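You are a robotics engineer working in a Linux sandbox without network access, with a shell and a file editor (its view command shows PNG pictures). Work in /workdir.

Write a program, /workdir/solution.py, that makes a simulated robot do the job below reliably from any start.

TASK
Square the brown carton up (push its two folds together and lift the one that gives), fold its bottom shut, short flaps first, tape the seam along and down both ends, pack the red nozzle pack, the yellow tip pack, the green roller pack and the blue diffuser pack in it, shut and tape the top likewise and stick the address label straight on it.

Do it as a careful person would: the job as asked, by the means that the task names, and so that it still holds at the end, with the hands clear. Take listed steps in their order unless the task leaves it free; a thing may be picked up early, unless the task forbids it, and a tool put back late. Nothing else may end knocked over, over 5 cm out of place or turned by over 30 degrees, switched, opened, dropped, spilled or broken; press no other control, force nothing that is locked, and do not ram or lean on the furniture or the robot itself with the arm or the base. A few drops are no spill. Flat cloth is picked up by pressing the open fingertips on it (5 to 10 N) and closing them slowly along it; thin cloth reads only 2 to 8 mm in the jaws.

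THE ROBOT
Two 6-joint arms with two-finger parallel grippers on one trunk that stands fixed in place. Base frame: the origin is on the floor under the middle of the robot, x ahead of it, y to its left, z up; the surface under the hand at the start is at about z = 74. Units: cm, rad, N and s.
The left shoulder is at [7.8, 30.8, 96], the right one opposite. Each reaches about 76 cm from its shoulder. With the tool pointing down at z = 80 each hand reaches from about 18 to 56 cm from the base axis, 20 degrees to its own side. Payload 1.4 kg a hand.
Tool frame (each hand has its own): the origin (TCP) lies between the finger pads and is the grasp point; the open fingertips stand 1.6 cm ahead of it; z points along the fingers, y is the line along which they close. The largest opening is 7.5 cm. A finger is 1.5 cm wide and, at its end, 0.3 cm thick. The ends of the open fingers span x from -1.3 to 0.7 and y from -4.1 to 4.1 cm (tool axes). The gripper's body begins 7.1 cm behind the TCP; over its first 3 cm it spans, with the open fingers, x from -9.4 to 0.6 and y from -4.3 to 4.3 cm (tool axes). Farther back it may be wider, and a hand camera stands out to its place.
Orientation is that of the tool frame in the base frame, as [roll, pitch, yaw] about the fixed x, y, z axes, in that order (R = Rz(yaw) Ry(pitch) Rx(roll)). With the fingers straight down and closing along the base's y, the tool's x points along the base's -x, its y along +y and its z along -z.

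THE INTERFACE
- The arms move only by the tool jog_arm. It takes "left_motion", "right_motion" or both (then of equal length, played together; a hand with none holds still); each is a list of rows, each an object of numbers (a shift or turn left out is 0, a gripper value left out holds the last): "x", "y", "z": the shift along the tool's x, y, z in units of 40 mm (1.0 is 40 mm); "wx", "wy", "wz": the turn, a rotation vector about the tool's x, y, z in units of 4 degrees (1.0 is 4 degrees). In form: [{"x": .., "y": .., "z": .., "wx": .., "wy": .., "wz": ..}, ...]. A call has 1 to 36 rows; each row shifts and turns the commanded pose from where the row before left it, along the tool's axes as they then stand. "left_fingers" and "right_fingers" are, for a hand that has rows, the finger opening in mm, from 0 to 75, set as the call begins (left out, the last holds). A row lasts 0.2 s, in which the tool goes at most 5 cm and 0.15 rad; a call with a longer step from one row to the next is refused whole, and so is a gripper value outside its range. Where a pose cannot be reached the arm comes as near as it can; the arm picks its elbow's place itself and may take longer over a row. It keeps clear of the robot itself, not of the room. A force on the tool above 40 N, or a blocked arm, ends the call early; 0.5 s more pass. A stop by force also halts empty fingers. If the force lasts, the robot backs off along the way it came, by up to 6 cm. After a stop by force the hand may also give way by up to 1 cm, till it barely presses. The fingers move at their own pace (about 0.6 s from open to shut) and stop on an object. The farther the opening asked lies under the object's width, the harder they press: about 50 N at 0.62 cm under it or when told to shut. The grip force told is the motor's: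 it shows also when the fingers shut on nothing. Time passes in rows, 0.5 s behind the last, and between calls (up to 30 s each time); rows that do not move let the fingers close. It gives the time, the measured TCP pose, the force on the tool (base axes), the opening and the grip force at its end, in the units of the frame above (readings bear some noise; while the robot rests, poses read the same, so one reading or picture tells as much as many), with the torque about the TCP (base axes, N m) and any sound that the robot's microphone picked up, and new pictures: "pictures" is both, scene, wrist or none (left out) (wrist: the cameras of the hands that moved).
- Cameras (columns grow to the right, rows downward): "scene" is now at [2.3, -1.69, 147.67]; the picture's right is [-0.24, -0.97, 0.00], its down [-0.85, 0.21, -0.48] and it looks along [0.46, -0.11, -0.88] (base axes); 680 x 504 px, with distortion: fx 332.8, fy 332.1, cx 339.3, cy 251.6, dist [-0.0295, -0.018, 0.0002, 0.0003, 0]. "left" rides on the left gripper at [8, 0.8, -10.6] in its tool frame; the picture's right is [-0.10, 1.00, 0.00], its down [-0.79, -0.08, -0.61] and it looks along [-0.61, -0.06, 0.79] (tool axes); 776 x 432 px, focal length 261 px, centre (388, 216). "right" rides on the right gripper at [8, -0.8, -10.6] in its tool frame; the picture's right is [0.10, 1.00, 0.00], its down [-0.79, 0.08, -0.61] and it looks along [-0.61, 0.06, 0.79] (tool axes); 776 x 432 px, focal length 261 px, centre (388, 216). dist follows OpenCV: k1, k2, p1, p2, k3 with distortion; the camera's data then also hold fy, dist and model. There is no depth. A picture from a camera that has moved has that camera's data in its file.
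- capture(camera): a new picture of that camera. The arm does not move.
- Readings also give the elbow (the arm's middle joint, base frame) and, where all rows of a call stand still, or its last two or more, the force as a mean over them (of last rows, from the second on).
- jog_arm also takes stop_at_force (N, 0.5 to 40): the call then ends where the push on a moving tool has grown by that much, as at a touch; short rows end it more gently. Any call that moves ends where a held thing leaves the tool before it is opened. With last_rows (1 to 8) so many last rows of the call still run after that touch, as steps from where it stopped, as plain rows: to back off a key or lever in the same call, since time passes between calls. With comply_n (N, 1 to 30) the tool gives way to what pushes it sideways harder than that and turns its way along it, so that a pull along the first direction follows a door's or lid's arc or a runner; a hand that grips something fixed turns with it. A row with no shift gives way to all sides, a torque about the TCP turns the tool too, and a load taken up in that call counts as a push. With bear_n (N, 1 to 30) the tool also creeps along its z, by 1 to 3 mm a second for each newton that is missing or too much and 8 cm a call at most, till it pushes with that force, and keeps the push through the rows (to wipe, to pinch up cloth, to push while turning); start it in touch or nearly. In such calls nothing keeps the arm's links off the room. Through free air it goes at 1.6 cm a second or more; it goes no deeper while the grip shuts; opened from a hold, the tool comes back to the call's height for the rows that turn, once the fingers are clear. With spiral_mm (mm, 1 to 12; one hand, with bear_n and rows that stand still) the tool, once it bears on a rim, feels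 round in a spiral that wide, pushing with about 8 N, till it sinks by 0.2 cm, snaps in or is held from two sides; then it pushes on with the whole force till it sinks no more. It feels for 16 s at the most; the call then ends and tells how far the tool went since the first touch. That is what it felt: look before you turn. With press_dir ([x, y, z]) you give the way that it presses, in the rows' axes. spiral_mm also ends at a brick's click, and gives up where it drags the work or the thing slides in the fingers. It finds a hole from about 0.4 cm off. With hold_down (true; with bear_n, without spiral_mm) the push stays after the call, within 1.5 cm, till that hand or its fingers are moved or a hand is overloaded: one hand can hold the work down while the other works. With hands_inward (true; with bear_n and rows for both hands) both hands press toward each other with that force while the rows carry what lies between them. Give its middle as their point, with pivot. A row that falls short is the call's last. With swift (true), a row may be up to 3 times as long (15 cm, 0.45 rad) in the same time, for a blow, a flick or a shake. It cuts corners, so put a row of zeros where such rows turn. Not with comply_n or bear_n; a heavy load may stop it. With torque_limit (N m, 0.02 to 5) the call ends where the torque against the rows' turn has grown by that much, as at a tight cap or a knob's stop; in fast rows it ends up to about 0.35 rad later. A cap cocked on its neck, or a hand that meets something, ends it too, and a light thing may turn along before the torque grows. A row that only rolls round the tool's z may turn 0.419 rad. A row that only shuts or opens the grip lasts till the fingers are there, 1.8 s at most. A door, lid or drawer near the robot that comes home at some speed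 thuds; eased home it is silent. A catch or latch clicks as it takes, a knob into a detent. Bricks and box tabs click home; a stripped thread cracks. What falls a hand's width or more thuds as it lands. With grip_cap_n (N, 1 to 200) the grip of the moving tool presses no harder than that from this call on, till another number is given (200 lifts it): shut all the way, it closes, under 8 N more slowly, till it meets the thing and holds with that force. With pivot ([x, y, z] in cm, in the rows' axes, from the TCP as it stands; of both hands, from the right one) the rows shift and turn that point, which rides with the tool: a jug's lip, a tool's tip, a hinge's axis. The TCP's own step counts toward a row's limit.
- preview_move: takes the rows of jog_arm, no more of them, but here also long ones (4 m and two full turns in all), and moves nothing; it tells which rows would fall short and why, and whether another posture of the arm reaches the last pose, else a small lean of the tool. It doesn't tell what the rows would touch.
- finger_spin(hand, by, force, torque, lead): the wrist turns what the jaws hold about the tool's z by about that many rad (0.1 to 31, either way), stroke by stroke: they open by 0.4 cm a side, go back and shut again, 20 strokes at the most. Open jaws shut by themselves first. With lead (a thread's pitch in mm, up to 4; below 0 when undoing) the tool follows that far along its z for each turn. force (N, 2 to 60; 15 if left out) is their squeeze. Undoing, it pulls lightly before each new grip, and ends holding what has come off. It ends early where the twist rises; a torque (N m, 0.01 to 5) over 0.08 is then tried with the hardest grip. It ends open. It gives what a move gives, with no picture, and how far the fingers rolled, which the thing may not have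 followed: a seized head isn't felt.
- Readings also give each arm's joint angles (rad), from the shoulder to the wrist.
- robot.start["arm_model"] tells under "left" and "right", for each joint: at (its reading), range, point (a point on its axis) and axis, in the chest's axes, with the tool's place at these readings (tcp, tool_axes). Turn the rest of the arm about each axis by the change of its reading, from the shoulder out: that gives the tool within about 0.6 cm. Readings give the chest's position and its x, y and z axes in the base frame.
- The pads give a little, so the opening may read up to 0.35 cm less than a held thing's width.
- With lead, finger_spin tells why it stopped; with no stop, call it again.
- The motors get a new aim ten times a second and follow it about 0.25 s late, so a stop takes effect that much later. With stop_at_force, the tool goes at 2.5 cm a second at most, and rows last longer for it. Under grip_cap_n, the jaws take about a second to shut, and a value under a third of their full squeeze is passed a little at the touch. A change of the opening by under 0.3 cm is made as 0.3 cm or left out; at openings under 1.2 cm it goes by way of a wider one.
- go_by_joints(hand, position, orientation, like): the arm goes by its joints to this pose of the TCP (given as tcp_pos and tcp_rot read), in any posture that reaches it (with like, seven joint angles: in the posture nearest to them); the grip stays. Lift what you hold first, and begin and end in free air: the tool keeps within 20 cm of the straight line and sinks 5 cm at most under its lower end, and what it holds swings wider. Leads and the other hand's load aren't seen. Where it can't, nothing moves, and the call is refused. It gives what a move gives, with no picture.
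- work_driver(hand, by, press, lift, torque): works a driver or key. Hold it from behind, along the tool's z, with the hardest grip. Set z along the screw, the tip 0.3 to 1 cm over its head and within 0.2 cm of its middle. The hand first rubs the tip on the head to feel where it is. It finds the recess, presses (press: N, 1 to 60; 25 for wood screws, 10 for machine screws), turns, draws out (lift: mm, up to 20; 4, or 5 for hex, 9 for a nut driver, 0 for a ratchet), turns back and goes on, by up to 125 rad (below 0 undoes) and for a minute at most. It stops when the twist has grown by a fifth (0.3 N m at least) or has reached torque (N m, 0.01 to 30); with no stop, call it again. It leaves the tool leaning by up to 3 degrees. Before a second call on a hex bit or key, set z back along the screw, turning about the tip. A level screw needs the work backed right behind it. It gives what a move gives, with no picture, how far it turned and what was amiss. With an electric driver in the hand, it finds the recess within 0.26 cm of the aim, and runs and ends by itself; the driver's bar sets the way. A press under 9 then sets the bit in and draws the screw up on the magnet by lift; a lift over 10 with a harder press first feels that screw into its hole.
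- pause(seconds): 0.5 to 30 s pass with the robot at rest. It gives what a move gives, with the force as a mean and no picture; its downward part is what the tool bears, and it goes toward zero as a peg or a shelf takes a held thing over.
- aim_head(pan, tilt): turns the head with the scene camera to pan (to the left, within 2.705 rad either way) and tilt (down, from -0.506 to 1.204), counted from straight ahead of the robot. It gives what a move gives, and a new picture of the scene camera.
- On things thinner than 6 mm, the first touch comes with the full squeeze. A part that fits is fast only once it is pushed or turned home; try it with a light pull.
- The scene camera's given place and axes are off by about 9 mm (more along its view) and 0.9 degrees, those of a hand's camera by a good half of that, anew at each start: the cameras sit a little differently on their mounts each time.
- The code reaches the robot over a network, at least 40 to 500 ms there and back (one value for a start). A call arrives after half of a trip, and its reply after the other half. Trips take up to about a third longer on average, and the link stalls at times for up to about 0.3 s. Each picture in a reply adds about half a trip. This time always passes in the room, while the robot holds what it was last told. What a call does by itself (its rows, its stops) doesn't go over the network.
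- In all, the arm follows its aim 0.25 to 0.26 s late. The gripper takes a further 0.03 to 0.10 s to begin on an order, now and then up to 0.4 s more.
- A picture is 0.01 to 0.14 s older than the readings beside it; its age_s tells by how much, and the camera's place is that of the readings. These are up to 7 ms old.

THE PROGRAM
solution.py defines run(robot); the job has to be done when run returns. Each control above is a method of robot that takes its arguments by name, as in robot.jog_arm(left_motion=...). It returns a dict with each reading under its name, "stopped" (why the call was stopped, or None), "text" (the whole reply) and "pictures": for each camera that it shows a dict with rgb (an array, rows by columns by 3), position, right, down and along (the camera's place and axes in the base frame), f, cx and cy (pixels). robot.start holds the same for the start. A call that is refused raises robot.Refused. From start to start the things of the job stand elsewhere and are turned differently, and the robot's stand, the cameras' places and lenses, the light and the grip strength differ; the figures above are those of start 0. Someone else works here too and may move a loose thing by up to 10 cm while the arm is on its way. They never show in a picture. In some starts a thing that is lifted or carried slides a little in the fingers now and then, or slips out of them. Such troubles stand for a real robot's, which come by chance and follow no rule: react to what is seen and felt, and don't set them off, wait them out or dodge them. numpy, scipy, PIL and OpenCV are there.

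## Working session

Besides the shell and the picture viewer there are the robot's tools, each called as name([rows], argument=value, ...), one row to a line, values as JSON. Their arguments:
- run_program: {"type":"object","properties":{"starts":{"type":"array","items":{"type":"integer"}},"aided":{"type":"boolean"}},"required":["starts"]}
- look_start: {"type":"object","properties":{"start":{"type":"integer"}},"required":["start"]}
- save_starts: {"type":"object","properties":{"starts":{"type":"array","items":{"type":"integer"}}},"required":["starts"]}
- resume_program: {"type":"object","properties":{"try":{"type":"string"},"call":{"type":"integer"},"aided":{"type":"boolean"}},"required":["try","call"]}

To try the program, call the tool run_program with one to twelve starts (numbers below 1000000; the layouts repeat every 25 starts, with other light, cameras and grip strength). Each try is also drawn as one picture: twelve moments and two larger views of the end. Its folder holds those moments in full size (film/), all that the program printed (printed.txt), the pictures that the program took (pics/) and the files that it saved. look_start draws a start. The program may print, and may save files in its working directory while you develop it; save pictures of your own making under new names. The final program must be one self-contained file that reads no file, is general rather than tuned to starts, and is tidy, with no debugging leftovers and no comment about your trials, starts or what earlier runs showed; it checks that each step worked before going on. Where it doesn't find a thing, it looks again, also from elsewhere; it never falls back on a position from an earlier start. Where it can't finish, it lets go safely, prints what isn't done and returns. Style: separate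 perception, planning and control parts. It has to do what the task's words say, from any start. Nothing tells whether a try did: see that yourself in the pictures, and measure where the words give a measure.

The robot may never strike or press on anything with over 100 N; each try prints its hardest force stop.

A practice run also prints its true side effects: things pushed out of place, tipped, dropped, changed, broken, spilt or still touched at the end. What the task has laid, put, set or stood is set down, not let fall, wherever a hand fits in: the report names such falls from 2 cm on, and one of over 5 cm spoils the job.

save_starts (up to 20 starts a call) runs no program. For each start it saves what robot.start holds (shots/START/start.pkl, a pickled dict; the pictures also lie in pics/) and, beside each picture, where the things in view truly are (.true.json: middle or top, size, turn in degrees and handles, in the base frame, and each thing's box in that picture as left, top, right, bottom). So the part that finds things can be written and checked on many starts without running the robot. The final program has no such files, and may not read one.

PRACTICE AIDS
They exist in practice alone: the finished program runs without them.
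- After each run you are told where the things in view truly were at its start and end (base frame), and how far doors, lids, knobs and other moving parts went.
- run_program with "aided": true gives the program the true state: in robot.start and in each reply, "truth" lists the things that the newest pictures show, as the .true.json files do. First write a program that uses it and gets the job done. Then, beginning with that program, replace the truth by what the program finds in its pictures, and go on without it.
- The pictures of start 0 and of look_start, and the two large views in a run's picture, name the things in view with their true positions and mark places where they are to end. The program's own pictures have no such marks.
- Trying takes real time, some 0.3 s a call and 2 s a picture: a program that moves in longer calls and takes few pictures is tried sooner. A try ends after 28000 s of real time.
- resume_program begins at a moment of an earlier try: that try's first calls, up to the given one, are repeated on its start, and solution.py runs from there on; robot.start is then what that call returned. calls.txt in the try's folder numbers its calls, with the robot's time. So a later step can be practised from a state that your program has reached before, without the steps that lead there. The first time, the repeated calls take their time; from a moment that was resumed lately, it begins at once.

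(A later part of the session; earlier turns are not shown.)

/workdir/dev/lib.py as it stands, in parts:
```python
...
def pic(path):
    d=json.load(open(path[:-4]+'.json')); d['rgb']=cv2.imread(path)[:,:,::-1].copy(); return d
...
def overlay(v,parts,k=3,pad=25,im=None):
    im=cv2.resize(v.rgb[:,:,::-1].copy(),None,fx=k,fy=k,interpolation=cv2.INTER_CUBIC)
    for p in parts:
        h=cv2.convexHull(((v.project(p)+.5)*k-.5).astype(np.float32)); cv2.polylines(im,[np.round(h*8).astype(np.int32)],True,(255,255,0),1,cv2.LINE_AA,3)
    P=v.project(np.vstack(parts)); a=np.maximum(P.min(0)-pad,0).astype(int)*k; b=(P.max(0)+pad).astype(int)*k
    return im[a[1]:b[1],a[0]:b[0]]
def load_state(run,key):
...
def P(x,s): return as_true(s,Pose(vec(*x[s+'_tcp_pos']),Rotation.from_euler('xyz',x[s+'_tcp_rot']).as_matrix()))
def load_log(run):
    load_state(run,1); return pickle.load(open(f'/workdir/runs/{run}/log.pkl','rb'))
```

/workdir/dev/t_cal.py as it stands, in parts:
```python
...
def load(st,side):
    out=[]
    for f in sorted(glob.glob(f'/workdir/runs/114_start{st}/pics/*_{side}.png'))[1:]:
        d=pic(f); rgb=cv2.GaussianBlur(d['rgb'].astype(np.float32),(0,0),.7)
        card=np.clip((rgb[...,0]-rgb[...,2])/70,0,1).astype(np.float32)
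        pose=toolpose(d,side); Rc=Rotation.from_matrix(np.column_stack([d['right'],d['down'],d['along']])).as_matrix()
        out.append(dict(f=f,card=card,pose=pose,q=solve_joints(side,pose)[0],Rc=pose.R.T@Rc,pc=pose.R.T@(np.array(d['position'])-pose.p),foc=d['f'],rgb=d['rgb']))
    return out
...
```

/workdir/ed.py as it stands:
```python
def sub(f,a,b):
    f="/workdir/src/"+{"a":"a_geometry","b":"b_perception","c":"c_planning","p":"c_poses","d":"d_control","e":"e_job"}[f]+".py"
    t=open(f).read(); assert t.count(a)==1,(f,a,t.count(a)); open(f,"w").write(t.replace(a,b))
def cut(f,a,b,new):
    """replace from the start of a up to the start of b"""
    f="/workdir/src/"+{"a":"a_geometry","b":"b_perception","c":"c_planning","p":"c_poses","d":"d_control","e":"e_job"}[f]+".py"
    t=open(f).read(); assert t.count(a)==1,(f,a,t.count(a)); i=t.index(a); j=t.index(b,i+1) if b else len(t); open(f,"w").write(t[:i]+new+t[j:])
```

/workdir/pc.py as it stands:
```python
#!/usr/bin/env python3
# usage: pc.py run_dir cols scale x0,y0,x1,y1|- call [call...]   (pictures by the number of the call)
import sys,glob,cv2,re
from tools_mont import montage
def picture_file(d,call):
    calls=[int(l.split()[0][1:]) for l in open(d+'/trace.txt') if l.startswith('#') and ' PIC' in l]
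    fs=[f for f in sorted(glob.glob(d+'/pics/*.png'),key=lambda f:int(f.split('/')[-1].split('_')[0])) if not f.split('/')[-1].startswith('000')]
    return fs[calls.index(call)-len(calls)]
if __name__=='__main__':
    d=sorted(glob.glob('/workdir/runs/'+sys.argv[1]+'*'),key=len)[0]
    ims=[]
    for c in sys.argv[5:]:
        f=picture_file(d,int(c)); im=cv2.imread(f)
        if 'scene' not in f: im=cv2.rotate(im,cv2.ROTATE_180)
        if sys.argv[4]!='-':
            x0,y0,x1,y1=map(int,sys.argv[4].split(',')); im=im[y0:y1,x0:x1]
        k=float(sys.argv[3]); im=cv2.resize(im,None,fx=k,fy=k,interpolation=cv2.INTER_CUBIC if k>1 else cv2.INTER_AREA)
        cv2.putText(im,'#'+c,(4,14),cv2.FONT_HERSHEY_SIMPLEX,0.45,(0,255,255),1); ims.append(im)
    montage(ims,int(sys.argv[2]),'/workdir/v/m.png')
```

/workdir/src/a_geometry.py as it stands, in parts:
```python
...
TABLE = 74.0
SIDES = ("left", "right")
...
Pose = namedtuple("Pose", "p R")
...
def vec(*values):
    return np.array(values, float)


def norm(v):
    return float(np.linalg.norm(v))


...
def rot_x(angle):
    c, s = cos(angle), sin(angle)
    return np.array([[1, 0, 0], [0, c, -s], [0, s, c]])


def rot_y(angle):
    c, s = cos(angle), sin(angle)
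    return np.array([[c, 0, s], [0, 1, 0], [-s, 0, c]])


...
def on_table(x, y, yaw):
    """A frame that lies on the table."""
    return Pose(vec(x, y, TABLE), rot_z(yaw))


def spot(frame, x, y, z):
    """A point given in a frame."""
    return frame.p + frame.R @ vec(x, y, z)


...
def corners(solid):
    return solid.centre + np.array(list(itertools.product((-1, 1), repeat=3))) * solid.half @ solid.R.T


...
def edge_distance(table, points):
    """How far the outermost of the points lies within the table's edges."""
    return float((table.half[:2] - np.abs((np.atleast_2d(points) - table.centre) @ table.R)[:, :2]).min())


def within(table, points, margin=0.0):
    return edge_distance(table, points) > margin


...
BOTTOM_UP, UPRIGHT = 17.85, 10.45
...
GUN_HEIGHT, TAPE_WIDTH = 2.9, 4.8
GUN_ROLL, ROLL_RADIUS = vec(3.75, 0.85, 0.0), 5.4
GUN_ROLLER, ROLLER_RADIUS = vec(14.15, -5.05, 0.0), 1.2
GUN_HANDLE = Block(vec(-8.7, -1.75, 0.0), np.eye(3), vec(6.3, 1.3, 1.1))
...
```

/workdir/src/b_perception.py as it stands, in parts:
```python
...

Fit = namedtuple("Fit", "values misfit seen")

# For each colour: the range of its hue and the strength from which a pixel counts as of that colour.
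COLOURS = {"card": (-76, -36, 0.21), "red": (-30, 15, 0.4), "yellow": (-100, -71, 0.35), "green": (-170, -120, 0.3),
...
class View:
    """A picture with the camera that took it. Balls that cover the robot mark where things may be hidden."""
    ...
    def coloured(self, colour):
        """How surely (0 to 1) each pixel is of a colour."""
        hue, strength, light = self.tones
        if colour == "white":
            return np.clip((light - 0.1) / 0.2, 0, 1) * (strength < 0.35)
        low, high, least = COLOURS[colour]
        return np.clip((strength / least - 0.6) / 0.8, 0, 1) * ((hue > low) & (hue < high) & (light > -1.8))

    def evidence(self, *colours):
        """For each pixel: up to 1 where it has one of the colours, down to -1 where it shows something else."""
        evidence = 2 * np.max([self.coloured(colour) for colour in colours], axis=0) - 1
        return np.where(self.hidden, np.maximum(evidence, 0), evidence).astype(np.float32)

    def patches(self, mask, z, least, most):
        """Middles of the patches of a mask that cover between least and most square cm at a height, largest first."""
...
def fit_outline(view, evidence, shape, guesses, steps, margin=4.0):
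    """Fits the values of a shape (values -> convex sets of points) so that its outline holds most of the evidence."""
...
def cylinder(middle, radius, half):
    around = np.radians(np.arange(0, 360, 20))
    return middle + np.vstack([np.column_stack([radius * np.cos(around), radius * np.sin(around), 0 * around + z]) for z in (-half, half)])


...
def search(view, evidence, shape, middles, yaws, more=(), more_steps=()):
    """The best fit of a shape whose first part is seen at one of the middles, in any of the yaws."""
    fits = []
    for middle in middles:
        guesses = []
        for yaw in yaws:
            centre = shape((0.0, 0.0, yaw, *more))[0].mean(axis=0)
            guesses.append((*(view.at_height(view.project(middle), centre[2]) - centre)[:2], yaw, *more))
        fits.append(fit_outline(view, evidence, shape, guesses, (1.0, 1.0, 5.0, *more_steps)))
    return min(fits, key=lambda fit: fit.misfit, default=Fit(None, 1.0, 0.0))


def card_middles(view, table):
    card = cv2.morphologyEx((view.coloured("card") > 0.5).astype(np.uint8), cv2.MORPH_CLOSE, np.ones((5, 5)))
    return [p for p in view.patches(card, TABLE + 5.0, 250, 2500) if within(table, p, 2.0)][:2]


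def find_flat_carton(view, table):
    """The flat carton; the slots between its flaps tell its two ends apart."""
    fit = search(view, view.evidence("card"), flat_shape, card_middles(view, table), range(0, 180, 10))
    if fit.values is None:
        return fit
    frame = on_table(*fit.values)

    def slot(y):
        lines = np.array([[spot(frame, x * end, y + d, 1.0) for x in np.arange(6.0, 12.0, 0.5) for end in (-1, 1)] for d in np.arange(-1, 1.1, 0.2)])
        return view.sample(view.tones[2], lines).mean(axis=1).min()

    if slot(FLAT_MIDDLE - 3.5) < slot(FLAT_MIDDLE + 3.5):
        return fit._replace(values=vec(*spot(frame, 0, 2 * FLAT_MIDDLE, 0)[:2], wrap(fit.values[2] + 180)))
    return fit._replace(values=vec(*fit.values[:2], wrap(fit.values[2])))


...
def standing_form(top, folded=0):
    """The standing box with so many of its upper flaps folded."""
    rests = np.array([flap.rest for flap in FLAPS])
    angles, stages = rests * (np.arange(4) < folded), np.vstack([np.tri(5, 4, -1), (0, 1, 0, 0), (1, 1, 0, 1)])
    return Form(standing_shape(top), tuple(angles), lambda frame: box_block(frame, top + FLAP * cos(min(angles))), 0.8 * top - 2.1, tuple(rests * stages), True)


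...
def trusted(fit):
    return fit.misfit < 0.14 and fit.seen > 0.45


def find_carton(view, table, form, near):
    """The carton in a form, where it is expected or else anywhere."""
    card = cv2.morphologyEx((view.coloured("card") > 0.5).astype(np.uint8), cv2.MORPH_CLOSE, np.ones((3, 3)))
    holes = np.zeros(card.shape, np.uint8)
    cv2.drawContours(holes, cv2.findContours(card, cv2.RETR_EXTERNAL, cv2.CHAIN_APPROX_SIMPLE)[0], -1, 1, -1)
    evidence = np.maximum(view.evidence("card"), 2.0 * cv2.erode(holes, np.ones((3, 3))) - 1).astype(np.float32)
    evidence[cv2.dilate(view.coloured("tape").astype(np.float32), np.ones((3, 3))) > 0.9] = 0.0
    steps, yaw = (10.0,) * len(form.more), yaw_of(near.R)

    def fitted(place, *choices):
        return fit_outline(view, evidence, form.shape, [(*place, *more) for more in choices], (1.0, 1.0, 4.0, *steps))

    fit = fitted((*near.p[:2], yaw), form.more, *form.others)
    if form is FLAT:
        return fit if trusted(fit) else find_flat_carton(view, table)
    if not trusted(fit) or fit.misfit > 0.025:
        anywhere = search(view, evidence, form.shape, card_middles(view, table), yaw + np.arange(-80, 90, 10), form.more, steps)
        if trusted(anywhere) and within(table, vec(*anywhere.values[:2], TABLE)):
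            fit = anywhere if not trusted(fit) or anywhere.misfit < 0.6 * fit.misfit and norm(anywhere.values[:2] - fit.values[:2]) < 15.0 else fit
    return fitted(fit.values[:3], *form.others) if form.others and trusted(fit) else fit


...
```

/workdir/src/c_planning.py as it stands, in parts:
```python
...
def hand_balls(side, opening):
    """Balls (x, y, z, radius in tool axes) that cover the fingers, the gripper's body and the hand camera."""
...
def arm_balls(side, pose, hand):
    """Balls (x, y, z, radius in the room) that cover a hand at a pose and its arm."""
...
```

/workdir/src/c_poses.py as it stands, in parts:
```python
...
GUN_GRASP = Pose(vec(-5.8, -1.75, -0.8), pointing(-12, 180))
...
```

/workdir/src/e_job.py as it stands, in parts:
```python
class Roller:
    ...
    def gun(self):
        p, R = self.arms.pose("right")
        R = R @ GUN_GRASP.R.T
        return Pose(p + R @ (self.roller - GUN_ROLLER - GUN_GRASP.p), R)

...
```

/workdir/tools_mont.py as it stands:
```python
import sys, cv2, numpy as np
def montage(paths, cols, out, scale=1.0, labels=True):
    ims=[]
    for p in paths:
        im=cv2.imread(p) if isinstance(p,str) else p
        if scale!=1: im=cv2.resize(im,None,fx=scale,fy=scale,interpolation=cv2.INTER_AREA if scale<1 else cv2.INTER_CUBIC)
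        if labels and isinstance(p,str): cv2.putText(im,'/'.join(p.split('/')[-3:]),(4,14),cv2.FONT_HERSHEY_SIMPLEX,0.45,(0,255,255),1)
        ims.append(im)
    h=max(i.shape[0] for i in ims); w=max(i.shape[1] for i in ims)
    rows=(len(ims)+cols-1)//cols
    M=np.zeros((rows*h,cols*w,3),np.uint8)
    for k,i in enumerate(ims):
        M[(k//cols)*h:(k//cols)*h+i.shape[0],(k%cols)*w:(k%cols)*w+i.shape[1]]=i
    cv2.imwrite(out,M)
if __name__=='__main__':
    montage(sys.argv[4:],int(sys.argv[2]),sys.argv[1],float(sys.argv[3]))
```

```bash
cd /workdir && f=runs/119_start217/trace.txt; for n in $(grep -n "TROUBLE" $f | cut -d: -f1); do echo ==; sed -n "$((n-7)),$((n+5))p" $f | grep -v "find_pack\|find_label" | cut -c1-230; done;  f=runs/119_start214/trace.txt; for n in $(grep -n "TROUBLE the gun" $f | cut -d: -f1); do echo == 214; sed -n "$((n-8)),$((n))p" $f | grep -v "find_pack\|find_label" | cut -c1-230; done; grep -h find_roller\  runs/119*/trace.txt runs/116*/trace.txt | cut -c16- | tr '\n' ';'
```

```text
==
#59 133 move<put_pack<clear_away<make_room L[51.1 32.5 81.3] F[0 0 -2] g6.4
#60 141 move<travel<take_pack<clear_away L[20.2 50.1 97.9] F[0 0 0] g0.0 R[68.7 -9.2 81.6] F[7 4 0] g0.0 | carton leaflet=[94.9 -30. 87.3],-90,t0
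#61 142 move<settle<take_pack<clear_away R[68.9 -9.1 81.5] F[4 1 0] g7.5
#62 142 shot<hand<see_pack_below<take_pack PIC
#63 144 move<take_pack<clear_away<make_room R[70.2 -8.8 78.4] F[-5 -2 -1] g7.5 STOPPED stopped in row 7 (right hand): the force on the tool passed its limit at 40 N (the readings are from after the stop); the commanded pose is now
#64 145 anchor<move<take_pack<clear_away
TROUBLE a move was stopped: stopped in row 7 (right hand): the force on the tool passed its limit at 40 N (the readings are from after the stop); the commanded pose is now the measured one @ send < <genexpr>
#65 146 move<free_hands L[20.3 50.2 97.8] F[-1 -1 0] g0.0 R[70.2 -8.6 78.8] F[5 2 0] g7.5
#66 148 move<free_hands R[68.6 -9.4 81.4] F[-30 -15 -4] g7.5
#67 153 move<travel<park<free_hands L[20.2 50.1 97.9] F[0 2 0] g0.0 R[20.3 -50.3 98. ] F[1 -1 2] g0.0
#68 153 picture<scene<find<see_things PIC
    find_gun  [ 54.1 -58.5   9.5] misfit 0.02 seen 0.95
==
#202 494 picture<scene<find<see_carton PIC
    find_carton  [ 41.5 -12.1  68.7  90.8  91.1  51.8  56.1] misfit 0.02 seen 0.96
#203 502 move<travel<tape R[53.9 -32.7 123.5] F[-1 0 -4] g2.2 | gun=[54.7 -34.1 117.7],-6,t94
#204 505 move<travel<tape R[62. -19.2 109.9] F[-4 0 -7] g2.2 | gun=[62.4 -20. 103.6],167,t89
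#205 506 move<go<tape R[62.1 -19.3 110.2] F[-3 0 -6] g2.2
#206 506 picture<scene<tape PIC
    find_roller  [  4.8  -1.5  -6.1 -13.5] misfit 0.16 seen 0.70
TROUBLE the gun does not sit right in the hand @ tape < attempt
#207 507 move<free_hands L[20.5 49.9 98.4] F[-1 0 -2] g0.0 R[62. -19.4 111.1] F[-5 2 -6] g2.2 | gun=[62.4 -20. 104.8],165,t90
#208 508 move<travel<park<free_hands L[20.4 50. 98.3] F[-1 0 1] g0.0
#209 516 move<travel<put_gun<free_hands R[58.5 -58.6 92. ] F[-5 4 -4] g2.2 | gun=[59.8 -52.7 92.2],57,t29
#210 518 move<travel<put_gun<free_hands R[48. -66.2 85.1] F[-3 4 -4] g2.2 | gun=[52.4 -62.2 85.5],23,t1
#211 519 move<put_gun<free_hands R[48.1 -66.2 79.7] F[-1 1 -3] g2.2 | gun=[52.5 -62.3 80.1],23,t1
==
#227 543 picture<scene<find<see_carton PIC
    find_carton  [ 41.5 -12.1  68.9  89.5  90.7  51.6  56.2] misfit 0.02 seen 0.96
#228 552 move<travel<tape R[53.9 -32.6 123.4] F[-1 -1 -2] g2.2 | gun=[54.9 -34. 117.7],-5,t94
#229 554 move<travel<tape R[62.2 -19.1 109.7] F[6 -3 -3] g2.2 | gun=[62.6 -19.7 103.4],164,t90
#230 555 move<go<tape R[62.3 -19.1 109.7] F[0 0 -5] g2.2
#231 555 picture<scene<tape PIC
    find_roller  [  4.9  -1.3  -6.1 -13.9] misfit 0.15 seen 0.71
TROUBLE the gun does not sit right in the hand @ tape < attempt
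#232 556 move<free_hands L[20.5 49.9 98.4] F[-1 -1 -1] g0.0 R[62.3 -19.1 110.6] F[-10 2 -8] g2.2 | gun=[62.7 -19.7 104.4],161,t90
#233 557 move<travel<park<free_hands L[20.3 50. 98.2] F[0 0 0] g0.0
#234 565 move<travel<put_gun<free_hands R[58.8 -58.7 91.8] F[1 -1 -4] g2.2 | gun=[60.3 -52.9 91.8],57,t29
#235 567 move<travel<put_gun<free_hands R[48.4 -66.3 85. ] F[6 -8 -4] g2.2 | gun=[52.8 -62.3 85. ],23,t1
#236 568 move<put_gun<free_hands R[48.3 -66.3 79.7] F[0 1 -4] g2.2 | gun=[52.8 -62.3 79.9],23,t1
==
#456 1077 move<fold_flap<fold_long_flaps<fold L[46.3 -0.6 82.8] F[4 3 -1] g0.0 R[39.6 -14.3 90.3] F[-5 -6 3] g7.4 | bT=30
#457 1078 move<fold_flap<fold_long_flaps<fold L[46.3 -0.6 82.8] F[2 4 -1] g0.0 R[39.7 -14. 89.9] F[-4 -5 4] g7.4 | bT=34
#458 1079 move<fold_flap<fold_long_flaps<fold L[46.3 -0.6 82.7] F[4 4 0] g0.0 R[38.8 -14.5 88.3] F[-3 -7 6] g7.4
#459 1081 move<fold_flap<fold_long_flaps<fold L[46.2 -0.8 82.9] F[7 6 -1] g0.0 R[39.1 -14.1 88.4] F[-6 -8 4] g7.4 | bT=39
#460 1082 move<fold_flap<fold_long_flaps<fold L[46.6 -0.4 82.6] F[0 2 1] g0.0 R[38.1 -15.3 88.7] F[-1 -2 2] g7.4 STOPPED stopped in row 3 (right hand): the arm was blocked (hand on something outside); the commanded pose is now the
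#461 1083 anchor<move<fold_flap<fold_long_flaps
#462 1084 anchor<move<fold_flap<fold_long_flaps
TROUBLE a move was stopped: stopped in row 3 (right hand): the arm was blocked (hand on something outside); the commanded pose is now the measured one @ send < <genexpr>
#463 1085 move<free_hands<fold L[46.7 -0.3 82.6] F[1 0 -1] g0.0 R[37.9 -15.6 88.8] F[1 0 1] g7.4
#464 1087 move<free_hands<fold R[37.7 -16.1 97. ] F[0 -1 -2] g7.4 | bT=20
#465 1095 move<travel<park<free_hands L[20.2 50. 97.9] F[2 1 1] g0.0 R[21.7 -49.3 98. ] F[2 -3 2] g0.0
#466 1096 move<travel<park<free_hands L[20.2 50. 97.9] F[0 1 0] g0.0 R[20. -50. 98.] F[2 -3 1] g0.0
#467 1096 picture<scene<find<see_things PIC
== 214
#411 970 move<take_gun<tape R[49.2 -65.8 84.6] F[1 -1 -5] g2.2 | gun=[53.6 -61.8 84.5],21,t0
#412 970 picture<scene<find<see_carton PIC
    find_carton  [43.2 -8.5 62.1 90.9 91.9 58.3 52.8] misfit 0.02 seen 0.95
#413 979 move<travel<tape R[59.8 -25.6 107.7] F[-3 0 -4] g2.2 | gun=[62.7 -25.7 102.3],29,t108
#414 981 move<travel<tape R[63. -17.8 103. ] F[6 -2 -4] g2.2 | gun=[64.1 -18.3 96.8],93,t96
#415 982 move<go<tape R[63. -17.9 103. ] F[0 0 -4] g2.2
#416 982 picture<scene<tape PIC
    find_roller  [  6.3  -0.6  -2.  -15.3] misfit 0.12 seen 0.69
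TROUBLE the gun does not sit right in the hand @ tape < attempt
  [-1.   0.5 -1.4 -1.7] misfit 0.22 seen 0.68;  [-0.8  0.4 -0.8 -0.7] misfit 0.19 seen 0.66;  [-0.5  0.3  0.2 -1. ] misfit 0.13 seen 0.68;  [-0.3  0.3  0.8  0.5] misfit 0.11 seen 0.63;  [-0.7  0.4 -0.6 -1. ] misfit 0.22 seen 0.68;  [  6.3  -0.6  -2.  -15.3] misfit 0.12 seen 0.69;  [-1.   0.7  0.4  0. ] misfit 0.08 seen 0.75;  [ 0.6  0.4 -1.1 -2. ] misfit 0.12 seen 0.71;  [-0.4  0.5  0.5  2. ] misfit 0.09 seen 0.78;  [-0.4  0.2  0.3  1.3] misfit 0.11 seen 0.65;  [  4.8  -1.5  -6.1 -13.5] misfit 0.16 seen 0.70;  [  4.9  -1.3  -6.1 -13.9] misfit 0.15 seen 0.71;  [-0.6  1.1 -0.4 -0.1] misfit 0.12 seen 0.73;  [-0.6  0.8 -0.2  0.7] misfit 0.12 seen 0.67;  [-0.8  0.4  0.8 -0.2] misfit 0.16 seen 0.68;  [-0.6  0.3  0.4  0.5] misfit 0.20 seen 0.65;  [-0.6  0.3  0.6  0.4] misfit 0.17 seen 0.68;  [ 0.   0.3  0.2 -0.4] misfit 0.18 seen 0.67;  [-0.8  0.1  1.3  2.3] misfit 0.17 seen 0.67;  [-0.6  0.2  1.1  0.9] misfit 0.18 seen 0.67;  [-0.3  0.3  0.5 -0.8] misfit 0.17 seen 0.69;  [-0.6  0.6  1.  -0.2] misfit 0.09 seen 0.74;  [-0.4  0.6  0.3  0.1] misfit 0.09 seen 0.81;  [-0.5 -0.1  0.1  0.1] misfit 0.17 seen 0.69;  [-0.5  0.1  1.1  1.3] misfit 0.09 seen 0.77;  [-0.4  0.5  0.5  1.9] misfit 0.13 seen 0.68;  [-0.3  0.7  0.7  0.4] misfit 0.22 seen 0.64;  [ 0.5  0.6 -0.1 -1.3] misfit 0.19 seen 0.71;  [-0.   0.1  1.1  0.9] misfit 0.22 seen 0.65;  [-1.1 -0.1 -0.7 -0.8] misfit 0.17 seen 0.67;  [-0.7  0.1 -0.2 -0.1] misfit 0.10 seen 0.65;  [-0.5  0.1 -0.2  2.1] misfit 0.09 seen 0.70;  [-0.8  0.6  0.1  2.3] misfit 0.09 seen 0.76;  [-0.6  0.1  0.4  1.5] misfit 0.24 seen 0.64;  [-0.7  0.3  0.5  1.4] misfit 0.09 seen 0.66;  [-0.   0.4  0.4  0. ] misfit 0.10 seen 0.76;  [-0.1  0.4  0.2  0.5] misfit 0.12 seen 0.68;  [-0.8 -0.1  0.4  0.4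] misfit 0.11 seen 0.68;  [-0.4 -0.3  0.5  0.8] misfit 0.12 seen 0.66;  [-0.9  0.8 -0.2 -2. ] misfit 0.09 seen 0.69;  [-1.2  0.6  0.2 -0.5] misfit 0.10 seen 0.65;  [-0.7  0.4 -0.2 -1.2] misfit 0.11 seen 0.70;  [-1.1  0.5  0.5  0.6] misfit 0.12 seen 0.67;  [-0.5  0.3  0.1 -1. ] misfit 0.08 seen 0.71;  [-0.6  0.2  0.5  0.2] misfit 0.06 seen 0.79;  [-0.8  0.   0.7 -1.5] misfit 0.11 seen 0.65;  [-0.4  0.4  0.7 -1.4] misfit 0.21 seen 0.64;  [-0.4  0.5 -0.  -2.4] misfit 0.10 seen 0.70;  [-0.6  0.3 -0.  -1.4] misfit 0.17 seen 0.66;
```

```bash
cd /workdir && python3 - <<'E'
import cv2
from pc import picture_file
from tools_mont import montage
ims=[]
for run,c,box in (('220',340+7,None),('220',354,None),('217',206,(280,30,560,238)),('214',416,(280,30,560,238)),('222',302,(170,120,450,328)),('222',304,(120,120,400,328))):
    im=cv2.imread(picture_file(f'/workdir/runs/119_start{run}',c))
    if box: im=im[box[1]:box[3],box[0]:box[2]]
    im=cv2.resize(im,(520,386),interpolation=cv2.INTER_CUBIC); cv2.putText(im,f'{run} #{c}',(4,14),0,0.5,(0,255,255),1); ims.append(im)
montage(ims,3,'/workdir/v/m.png')
E
```

```text
(no output)
```

View /workdir/v/m.png

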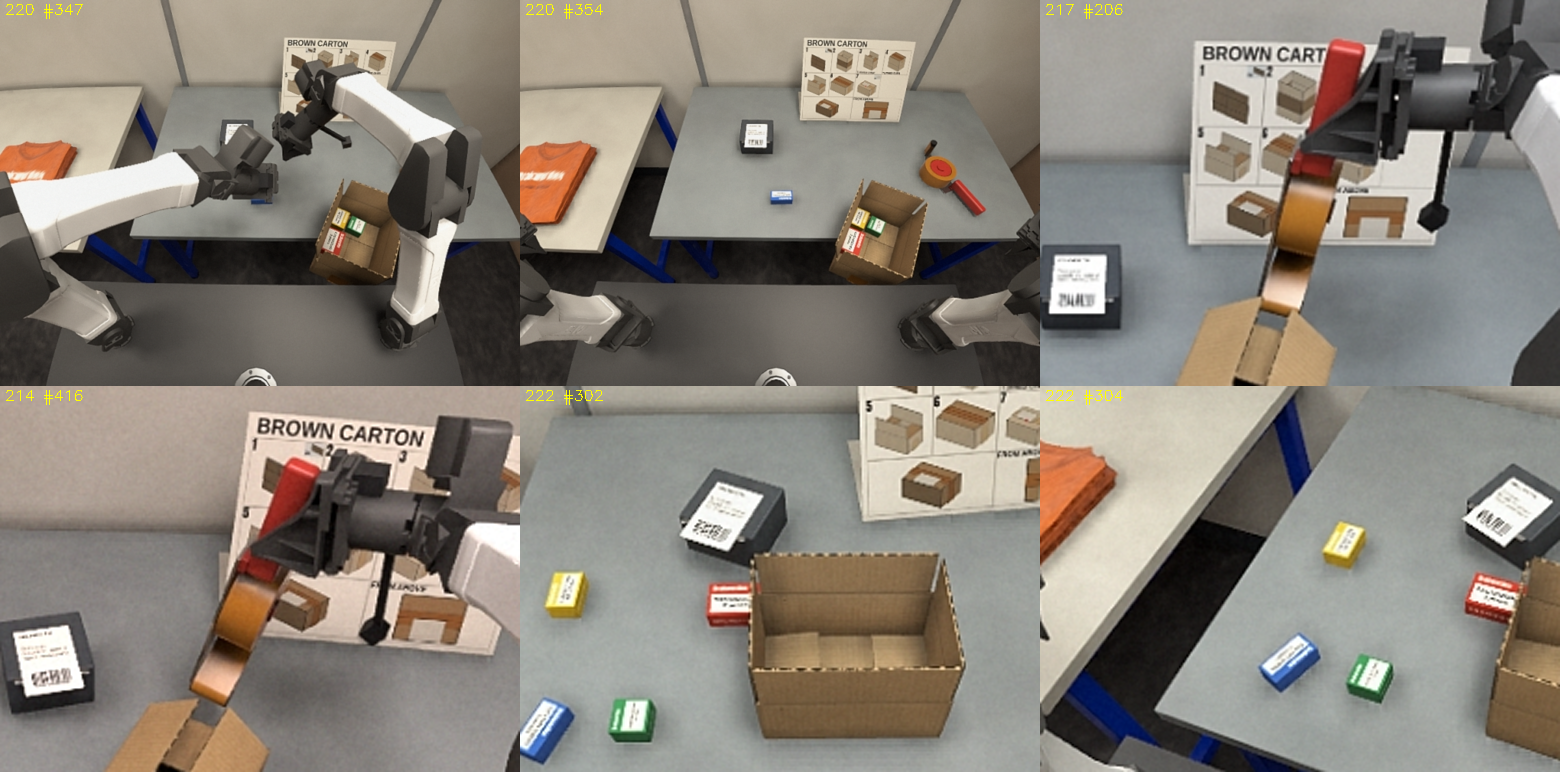

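```bash
cd /workdir && PYTHONPATH=/workdir python3 - <<'E'
from ed import sub,cut
sub('b','''def card_middles(view, table):
    card = cv2.morphologyEx((view.coloured("card") > 0.5).astype(np.uint8), cv2.MORPH_CLOSE, np.ones((5, 5)))
    return [p for p in view.patches(card, TABLE + 5.0, 250, 2500) if within(table, p, 2.0)][:2]
''','''def search_card(view, table, evidence, shape, *guessing):
    """The best fit of a shape of the carton to the large patches of card, among the fits that lie on the table."""
    card = cv2.morphologyEx((view.coloured("card") > 0.5).astype(np.uint8), cv2.MORPH_CLOSE, np.ones((5, 5)))
    middles = [p for p in view.patches(card, TABLE + 5.0, 250, 2500) if within(table, p, -6.0)][:2]
    fits = [search(view, evidence, shape, [middle], *guessing) for middle in middles]
    return min((fit for fit in fits if within(table, vec(*fit.values[:2], TABLE))), key=lambda fit: fit.misfit, default=NO_FIT)
''')
sub('b','''default=Fit(None, 1.0, 0.0))''','''default=NO_FIT)''')
sub('b','''Fit = namedtuple("Fit", "values misfit seen")
''','''Fit = namedtuple("Fit", "values misfit seen")
NO_FIT = Fit(None, 1.0, 0.0)
''')
sub('b','''search(view, view.evidence("card"), flat_shape, card_middles(view, table), range(0, 180, 10))''','''search_card(view, table, view.evidence("card"), flat_shape, range(0, 180, 10))''')
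sub('b','''        anywhere = search(view, evidence, form.shape, card_middles(view, table), yaw + np.arange(-80, 90, 10), form.more, steps)
        if trusted(anywhere) and within(table, vec(*anywhere.values[:2], TABLE)):
            fit = anywhere if not trusted(fit) or anywhere.misfit < 0.6 * fit.misfit and norm(anywhere.values[:2] - fit.values[:2]) < 15.0 else fit
''','''        anywhere = search_card(view, table, evidence, form.shape, yaw + np.arange(-80, 90, 10), form.more, steps)
        if trusted(anywhere) and (not trusted(fit) or anywhere.misfit < 0.6 * fit.misfit and norm(anywhere.values[:2] - fit.values[:2]) < 15.0):
            fit = anywhere
''')
E
cd dev; cat >> lib.py <<'E'
def load_all(run,key):
    st=pickle.load(open(f'/workdir/runs/{run}/states.pkl','rb'))[key][2]
    return np.array(st[1]['eyes'][1]['mounts'][1]['scene'][1])
def scene_at(run,call,L=None):
    from pc import picture_file
    L=L or load_log(run); x=[e[3] for e in L if e[0]<=call and 'left_tcp_pos' in e[3]][-1]
    hid=np.vstack([arm_balls(s,P(x,s),hand_balls(s,round(x[s+'_finger_gap'],1))) for s in SIDES])
    return View(pic(picture_file('/workdir/runs/'+run,call)),load_all(run,1),hid),x
E
cat > troll.py <<'E'
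from lib import *
import re
b,j=load_state('119_start220',11)
v,_=scene_at('119_start220',354); print(find_carton(v,b.table,b.form,b.carton))
b,j=load_state('116_start104',2)
v,_=scene_at('116_start104',215); print(find_carton(v,b.table,standing_form(BOTTOM_UP),j['station']),find_carton(v,b.table,standing_form(BOTTOM_UP),on_table(60,30,0)))
def fr(view, gun, lim):
    strip = np.vstack([cylinder(GUN_ROLLER, ROLLER_RADIUS, TAPE_WIDTH / 2), [(7.5, -2.2, z) for z in (-2.4, 2.4)]])
    parts = strip, cylinder(GUN_ROLL, ROLL_RADIUS, TAPE_WIDTH / 2), corners(GUN_HANDLE)
    def shape(values):
        a=np.clip(values[2:],-lim,lim)
        turned = rot_x(a[0]) @ rot_y(a[1]) @ gun.R
        return [spot(gun, *GUN_ROLLER) + vec(*values[:2], 0) + (part - GUN_ROLLER) @ turned.T for part in parts]
    guesses = [(x, y, 0, 0) for x in (-2, 0, 2) for y in (-2, 0, 2)]
    return fit_outline(view, view.evidence("gun"), shape, guesses, (0.8, 0.8, 3.0, 3.0), 1.5)
for d in sorted(glob.glob('/workdir/runs/119_*')):
    run=d.split('/')[-1]; L=load_log(run); lines=open(d+'/trace.txt').read().split('\n')
    for i,l in enumerate(lines):
        if 'find_roller ' in l:
            c=int(lines[i-1].split()[0][1:]); v,x=scene_at(run,c,L); p,R=P(x,'right'); R=R@GUN_GRASP.R.T; gun=Pose(p-R@GUN_GRASP.p,R)
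            print(run[4:],c,l[16:42],*['%s %.2f %.2f'%tuple(fr(v,gun,lim)) for lim in (5,3)])
E
python3 troll.py
```

```text
Fit(values=array([80.5 , -1.83,  1.18, 91.56, 89.57, 53.39, 53.3 ]), misfit=np.float64(1.0), seen=np.float64(0.0))
Fit(values=array([41.8 , -2.03, -2.06, 90.09, -4.37,  1.72,  7.97]), misfit=np.float64(0.02735671360660149), seen=np.float64(0.9403533949233115)) Fit(values=array([41.8 , -2.03, -2.06, 90.09, -4.37,  1.72,  7.97]), misfit=np.float64(0.02735671360660149), seen=np.float64(0.9403533949233115))
start204 196  [-1.   0.5 -1.4 -1.7] mis [-1.02  0.46 -1.36 -1.71] 0.22 0.68 [-0.96  0.44 -1.49 -2.04] 0.22 0.68
start204 417  [-0.8  0.4 -0.8 -0.7] mis [-0.78  0.37 -0.79 -0.66] 0.19 0.66 [-0.88  0.38 -0.58 -0.01] 0.19 0.65
start212 169  [-0.5  0.3  0.2 -1. ] mis [-0.46  0.29  0.17 -0.98] 0.13 0.68 [-0.46  0.29  0.17 -0.98] 0.13 0.68
start212 399  [-0.3  0.3  0.8  0.5] mis [-0.29  0.34  0.8   0.49] 0.11 0.63 [-0.29  0.34  0.8   0.49] 0.11 0.63
start214 193  [-0.7  0.4 -0.6 -1. ] mis [-0.67  0.4  -0.61 -0.96] 0.22 0.68 [-0.67  0.4  -0.61 -0.96] 0.22 0.68
start214 416  [  6.3  -0.6  -2.  -15.3] [ 0.83  1.87  3.04 -7.69] 0.20 0.66 [ 0.41  1.83  3.89 -3.6 ] 0.18 0.66
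start214 439  [-1.   0.7  0.4  0. ] mis [-0.97  0.71  0.4   0.02] 0.08 0.75 [-0.97  0.71  0.4   0.02] 0.08 0.75
start215 164  [ 0.6  0.4 -1.1 -2. ] mis [ 0.61  0.4  -1.15 -1.98] 0.12 0.71 [-0.08  0.7  -0.83 -1.39] 0.11 0.71
start215 255  [-0.4  0.5  0.5  2. ] mis [-0.4   0.45  0.53  2.01] 0.09 0.78 [-0.4   0.45  0.53  2.01] 0.09 0.78
start215 486  [-0.4  0.2  0.3  1.3] mis [-0.4   0.18  0.31  1.28] 0.11 0.65 [-0.4   0.18  0.31  1.28] 0.11 0.65
start217 206  [  4.8  -1.5  -6.1 -13.5] [ 0.82 -0.1  -3.21 -5.21] 0.25 0.66 [-0.78  0.33 -4.61 -4.51] 0.24 0.66
start217 231  [  4.9  -1.3  -6.1 -13.9] [ 3.32 -0.79 -3.5  -5.62] 0.20 0.67 [ 3.41 -0.84 -3.55 -5.44] 0.21 0.66
start217 262  [-0.6  1.1 -0.4 -0.1] mis [-0.59  1.13 -0.41 -0.08] 0.12 0.73 [-0.59  1.13 -0.41 -0.08] 0.12 0.73
start217 492  [-0.6  0.8 -0.2  0.7] mis [-0.59  0.83 -0.1   0.79] 0.12 0.67 [ 0.2   0.57 -1.28 -5.34] 0.14 0.67
start218 166  [-0.8  0.4  0.8 -0.2] mis [-0.8   0.41  0.83 -0.15] 0.16 0.68 [-0.8   0.41  0.83 -0.15] 0.16 0.68
start218 387  [-0.6  0.3  0.4  0.5] mis [-0.64  0.26  0.42  0.49] 0.20 0.65 [-0.64  0.26  0.42  0.49] 0.20 0.65
start219 187  [-0.6  0.3  0.6  0.4] mis [-0.64  0.35  0.65  0.42] 0.17 0.68 [-0.64  0.35  0.65  0.42] 0.17 0.68
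start219 407  [ 0.   0.3  0.2 -0.4] mis [ 0.05  0.35  0.15 -0.44] 0.18 0.67 [ 0.05  0.35  0.15 -0.44] 0.18 0.67
start220 194  [-0.8  0.1  1.3  2.3] mis [-0.78  0.11  1.33  2.31] 0.17 0.67 [-0.75  0.13  1.03  1.27] 0.17 0.67
start221 233  [-0.6  0.2  1.1  0.9] mis [-0.64  0.2   1.1   0.87] 0.18 0.67 [-0.64  0.2   1.1   0.87] 0.18 0.67
start221 324  [-0.3  0.3  0.5 -0.8] mis [-0.27  0.26  0.5  -0.83] 0.17 0.69 [-0.27  0.26  0.5  -0.83] 0.17 0.69
start221 534  [-0.6  0.6  1.  -0.2] mis [-0.61  0.62  1.01 -0.2 ] 0.09 0.74 [-0.61  0.62  1.01 -0.2 ] 0.09 0.74
start222 197  [-0.4  0.6  0.3  0.1] mis [-0.45  0.64  0.33  0.15] 0.09 0.81 [-0.45  0.64  0.33  0.15] 0.09 0.81
start223 193  [-0.5 -0.1  0.1  0.1] mis [-0.52 -0.13  0.15  0.12] 0.17 0.69 [-0.52 -0.13  0.15  0.12] 0.17 0.69
start223 401  [-0.5  0.1  1.1  1.3] mis [-0.5   0.06  1.11  1.29] 0.09 0.77 [-0.5   0.06  1.11  1.29] 0.09 0.77
start224 201  [-0.4  0.5  0.5  1.9] mis [-0.44  0.48  0.55  1.86] 0.13 0.68 [-0.44  0.48  0.55  1.86] 0.13 0.68
start224 464  [-0.3  0.7  0.7  0.4] mis [-0.29  0.67  0.72  0.42] 0.22 0.64 [-0.29  0.67  0.72  0.42] 0.22 0.64
```

```bash
cd /workdir/dev && cat > t2.py <<'E'
from lib import *
b,j=load_state('119_start220',11)
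v,_=scene_at('119_start220',354)
card = cv2.morphologyEx((v.coloured("card") > 0.5).astype(np.uint8), cv2.MORPH_CLOSE, np.ones((5, 5)))
print(b.table,[ (p,edge_distance(b.table,p)) for p in v.patches(card, TABLE + 5.0, 50, 25000)], b.form.more)
ev=v.evidence('card')
f=search_card(v,b.table,ev,b.form.shape,np.arange(-80,90,10),b.form.more,(10,)*4); print(f)
ims=[cv2.resize(cv2.cvtColor(((ev[200:400,380:600]+1)*127).astype(np.uint8),cv2.COLOR_GRAY2BGR),(440,400))]
for run,c in (('119_start217',231),('119_start214',416),('119_start217',262)):
    v,x=scene_at(run,c); p,R=P(x,'right'); R=R@GUN_GRASP.R.T; gun=Pose(p-R@GUN_GRASP.p,R)
    strip = np.vstack([cylinder(GUN_ROLLER, ROLLER_RADIUS, TAPE_WIDTH / 2), [(7.5, -2.2, z) for z in (-2.4, 2.4)]])
    parts = strip, cylinder(GUN_ROLL, ROLL_RADIUS, TAPE_WIDTH / 2), corners(GUN_HANDLE)
    sh=[spot(gun, *GUN_ROLLER)+(part - GUN_ROLLER) @ gun.R.T for part in parts]
    ims.append(cv2.resize(overlay(v,sh),(300,400)))
    v.rgb=np.dstack([((v.evidence('gun')+1)*127).astype(np.uint8)]*3); ims.append(cv2.resize(overlay(v,sh),(300,400)))
cv2.imwrite('/workdir/v/m.png',np.hstack(ims))
E
python3 t2.py
```

```text
Block(centre=array([ 62.4, -24.8,  74. ]), R=array([[ 1., -0.,  0.],
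       [ 0.,  1.,  0.],
       [ 0.,  0.,  1.]]), half=array([29.6, 64.6,  0. ])) [(array([ 30.84, -30.63,  79.  ]), -1.960417370924464), (array([49.03, 76.28, 79.  ]), -36.476964561337596), (array([ 53.95, -90.26,  79.  ]), -0.8623340162720723), (array([ 55.87, -54.82,  79.  ]), 23.07220962612714), (array([124.19, -58.31,  79.  ]), -32.188954186461785), (array([103.16, -28.09,  79.  ]), -11.158598974961635), (array([ 87.5 , -39.99,  79.  ]), 4.502368687898311), (array([ 87.34, -19.84,  79.  ]), 4.663996463163386), (array([121.35, -31.69,  79.  ]), -29.351868476204828), (array([120.22, -18.71,  79.  ]), -28.22301562461071), (array([122.78, -44.99,  79.  ]), -30.783191145981903), (array([101.52, -16.78,  79.  ]), -9.524461890924869)] (np.float64(0.0), np.float64(0.0), np.float64(0.0), np.float64(0.0))
Fit(values=None, misfit=1.0, seen=0.0)
```

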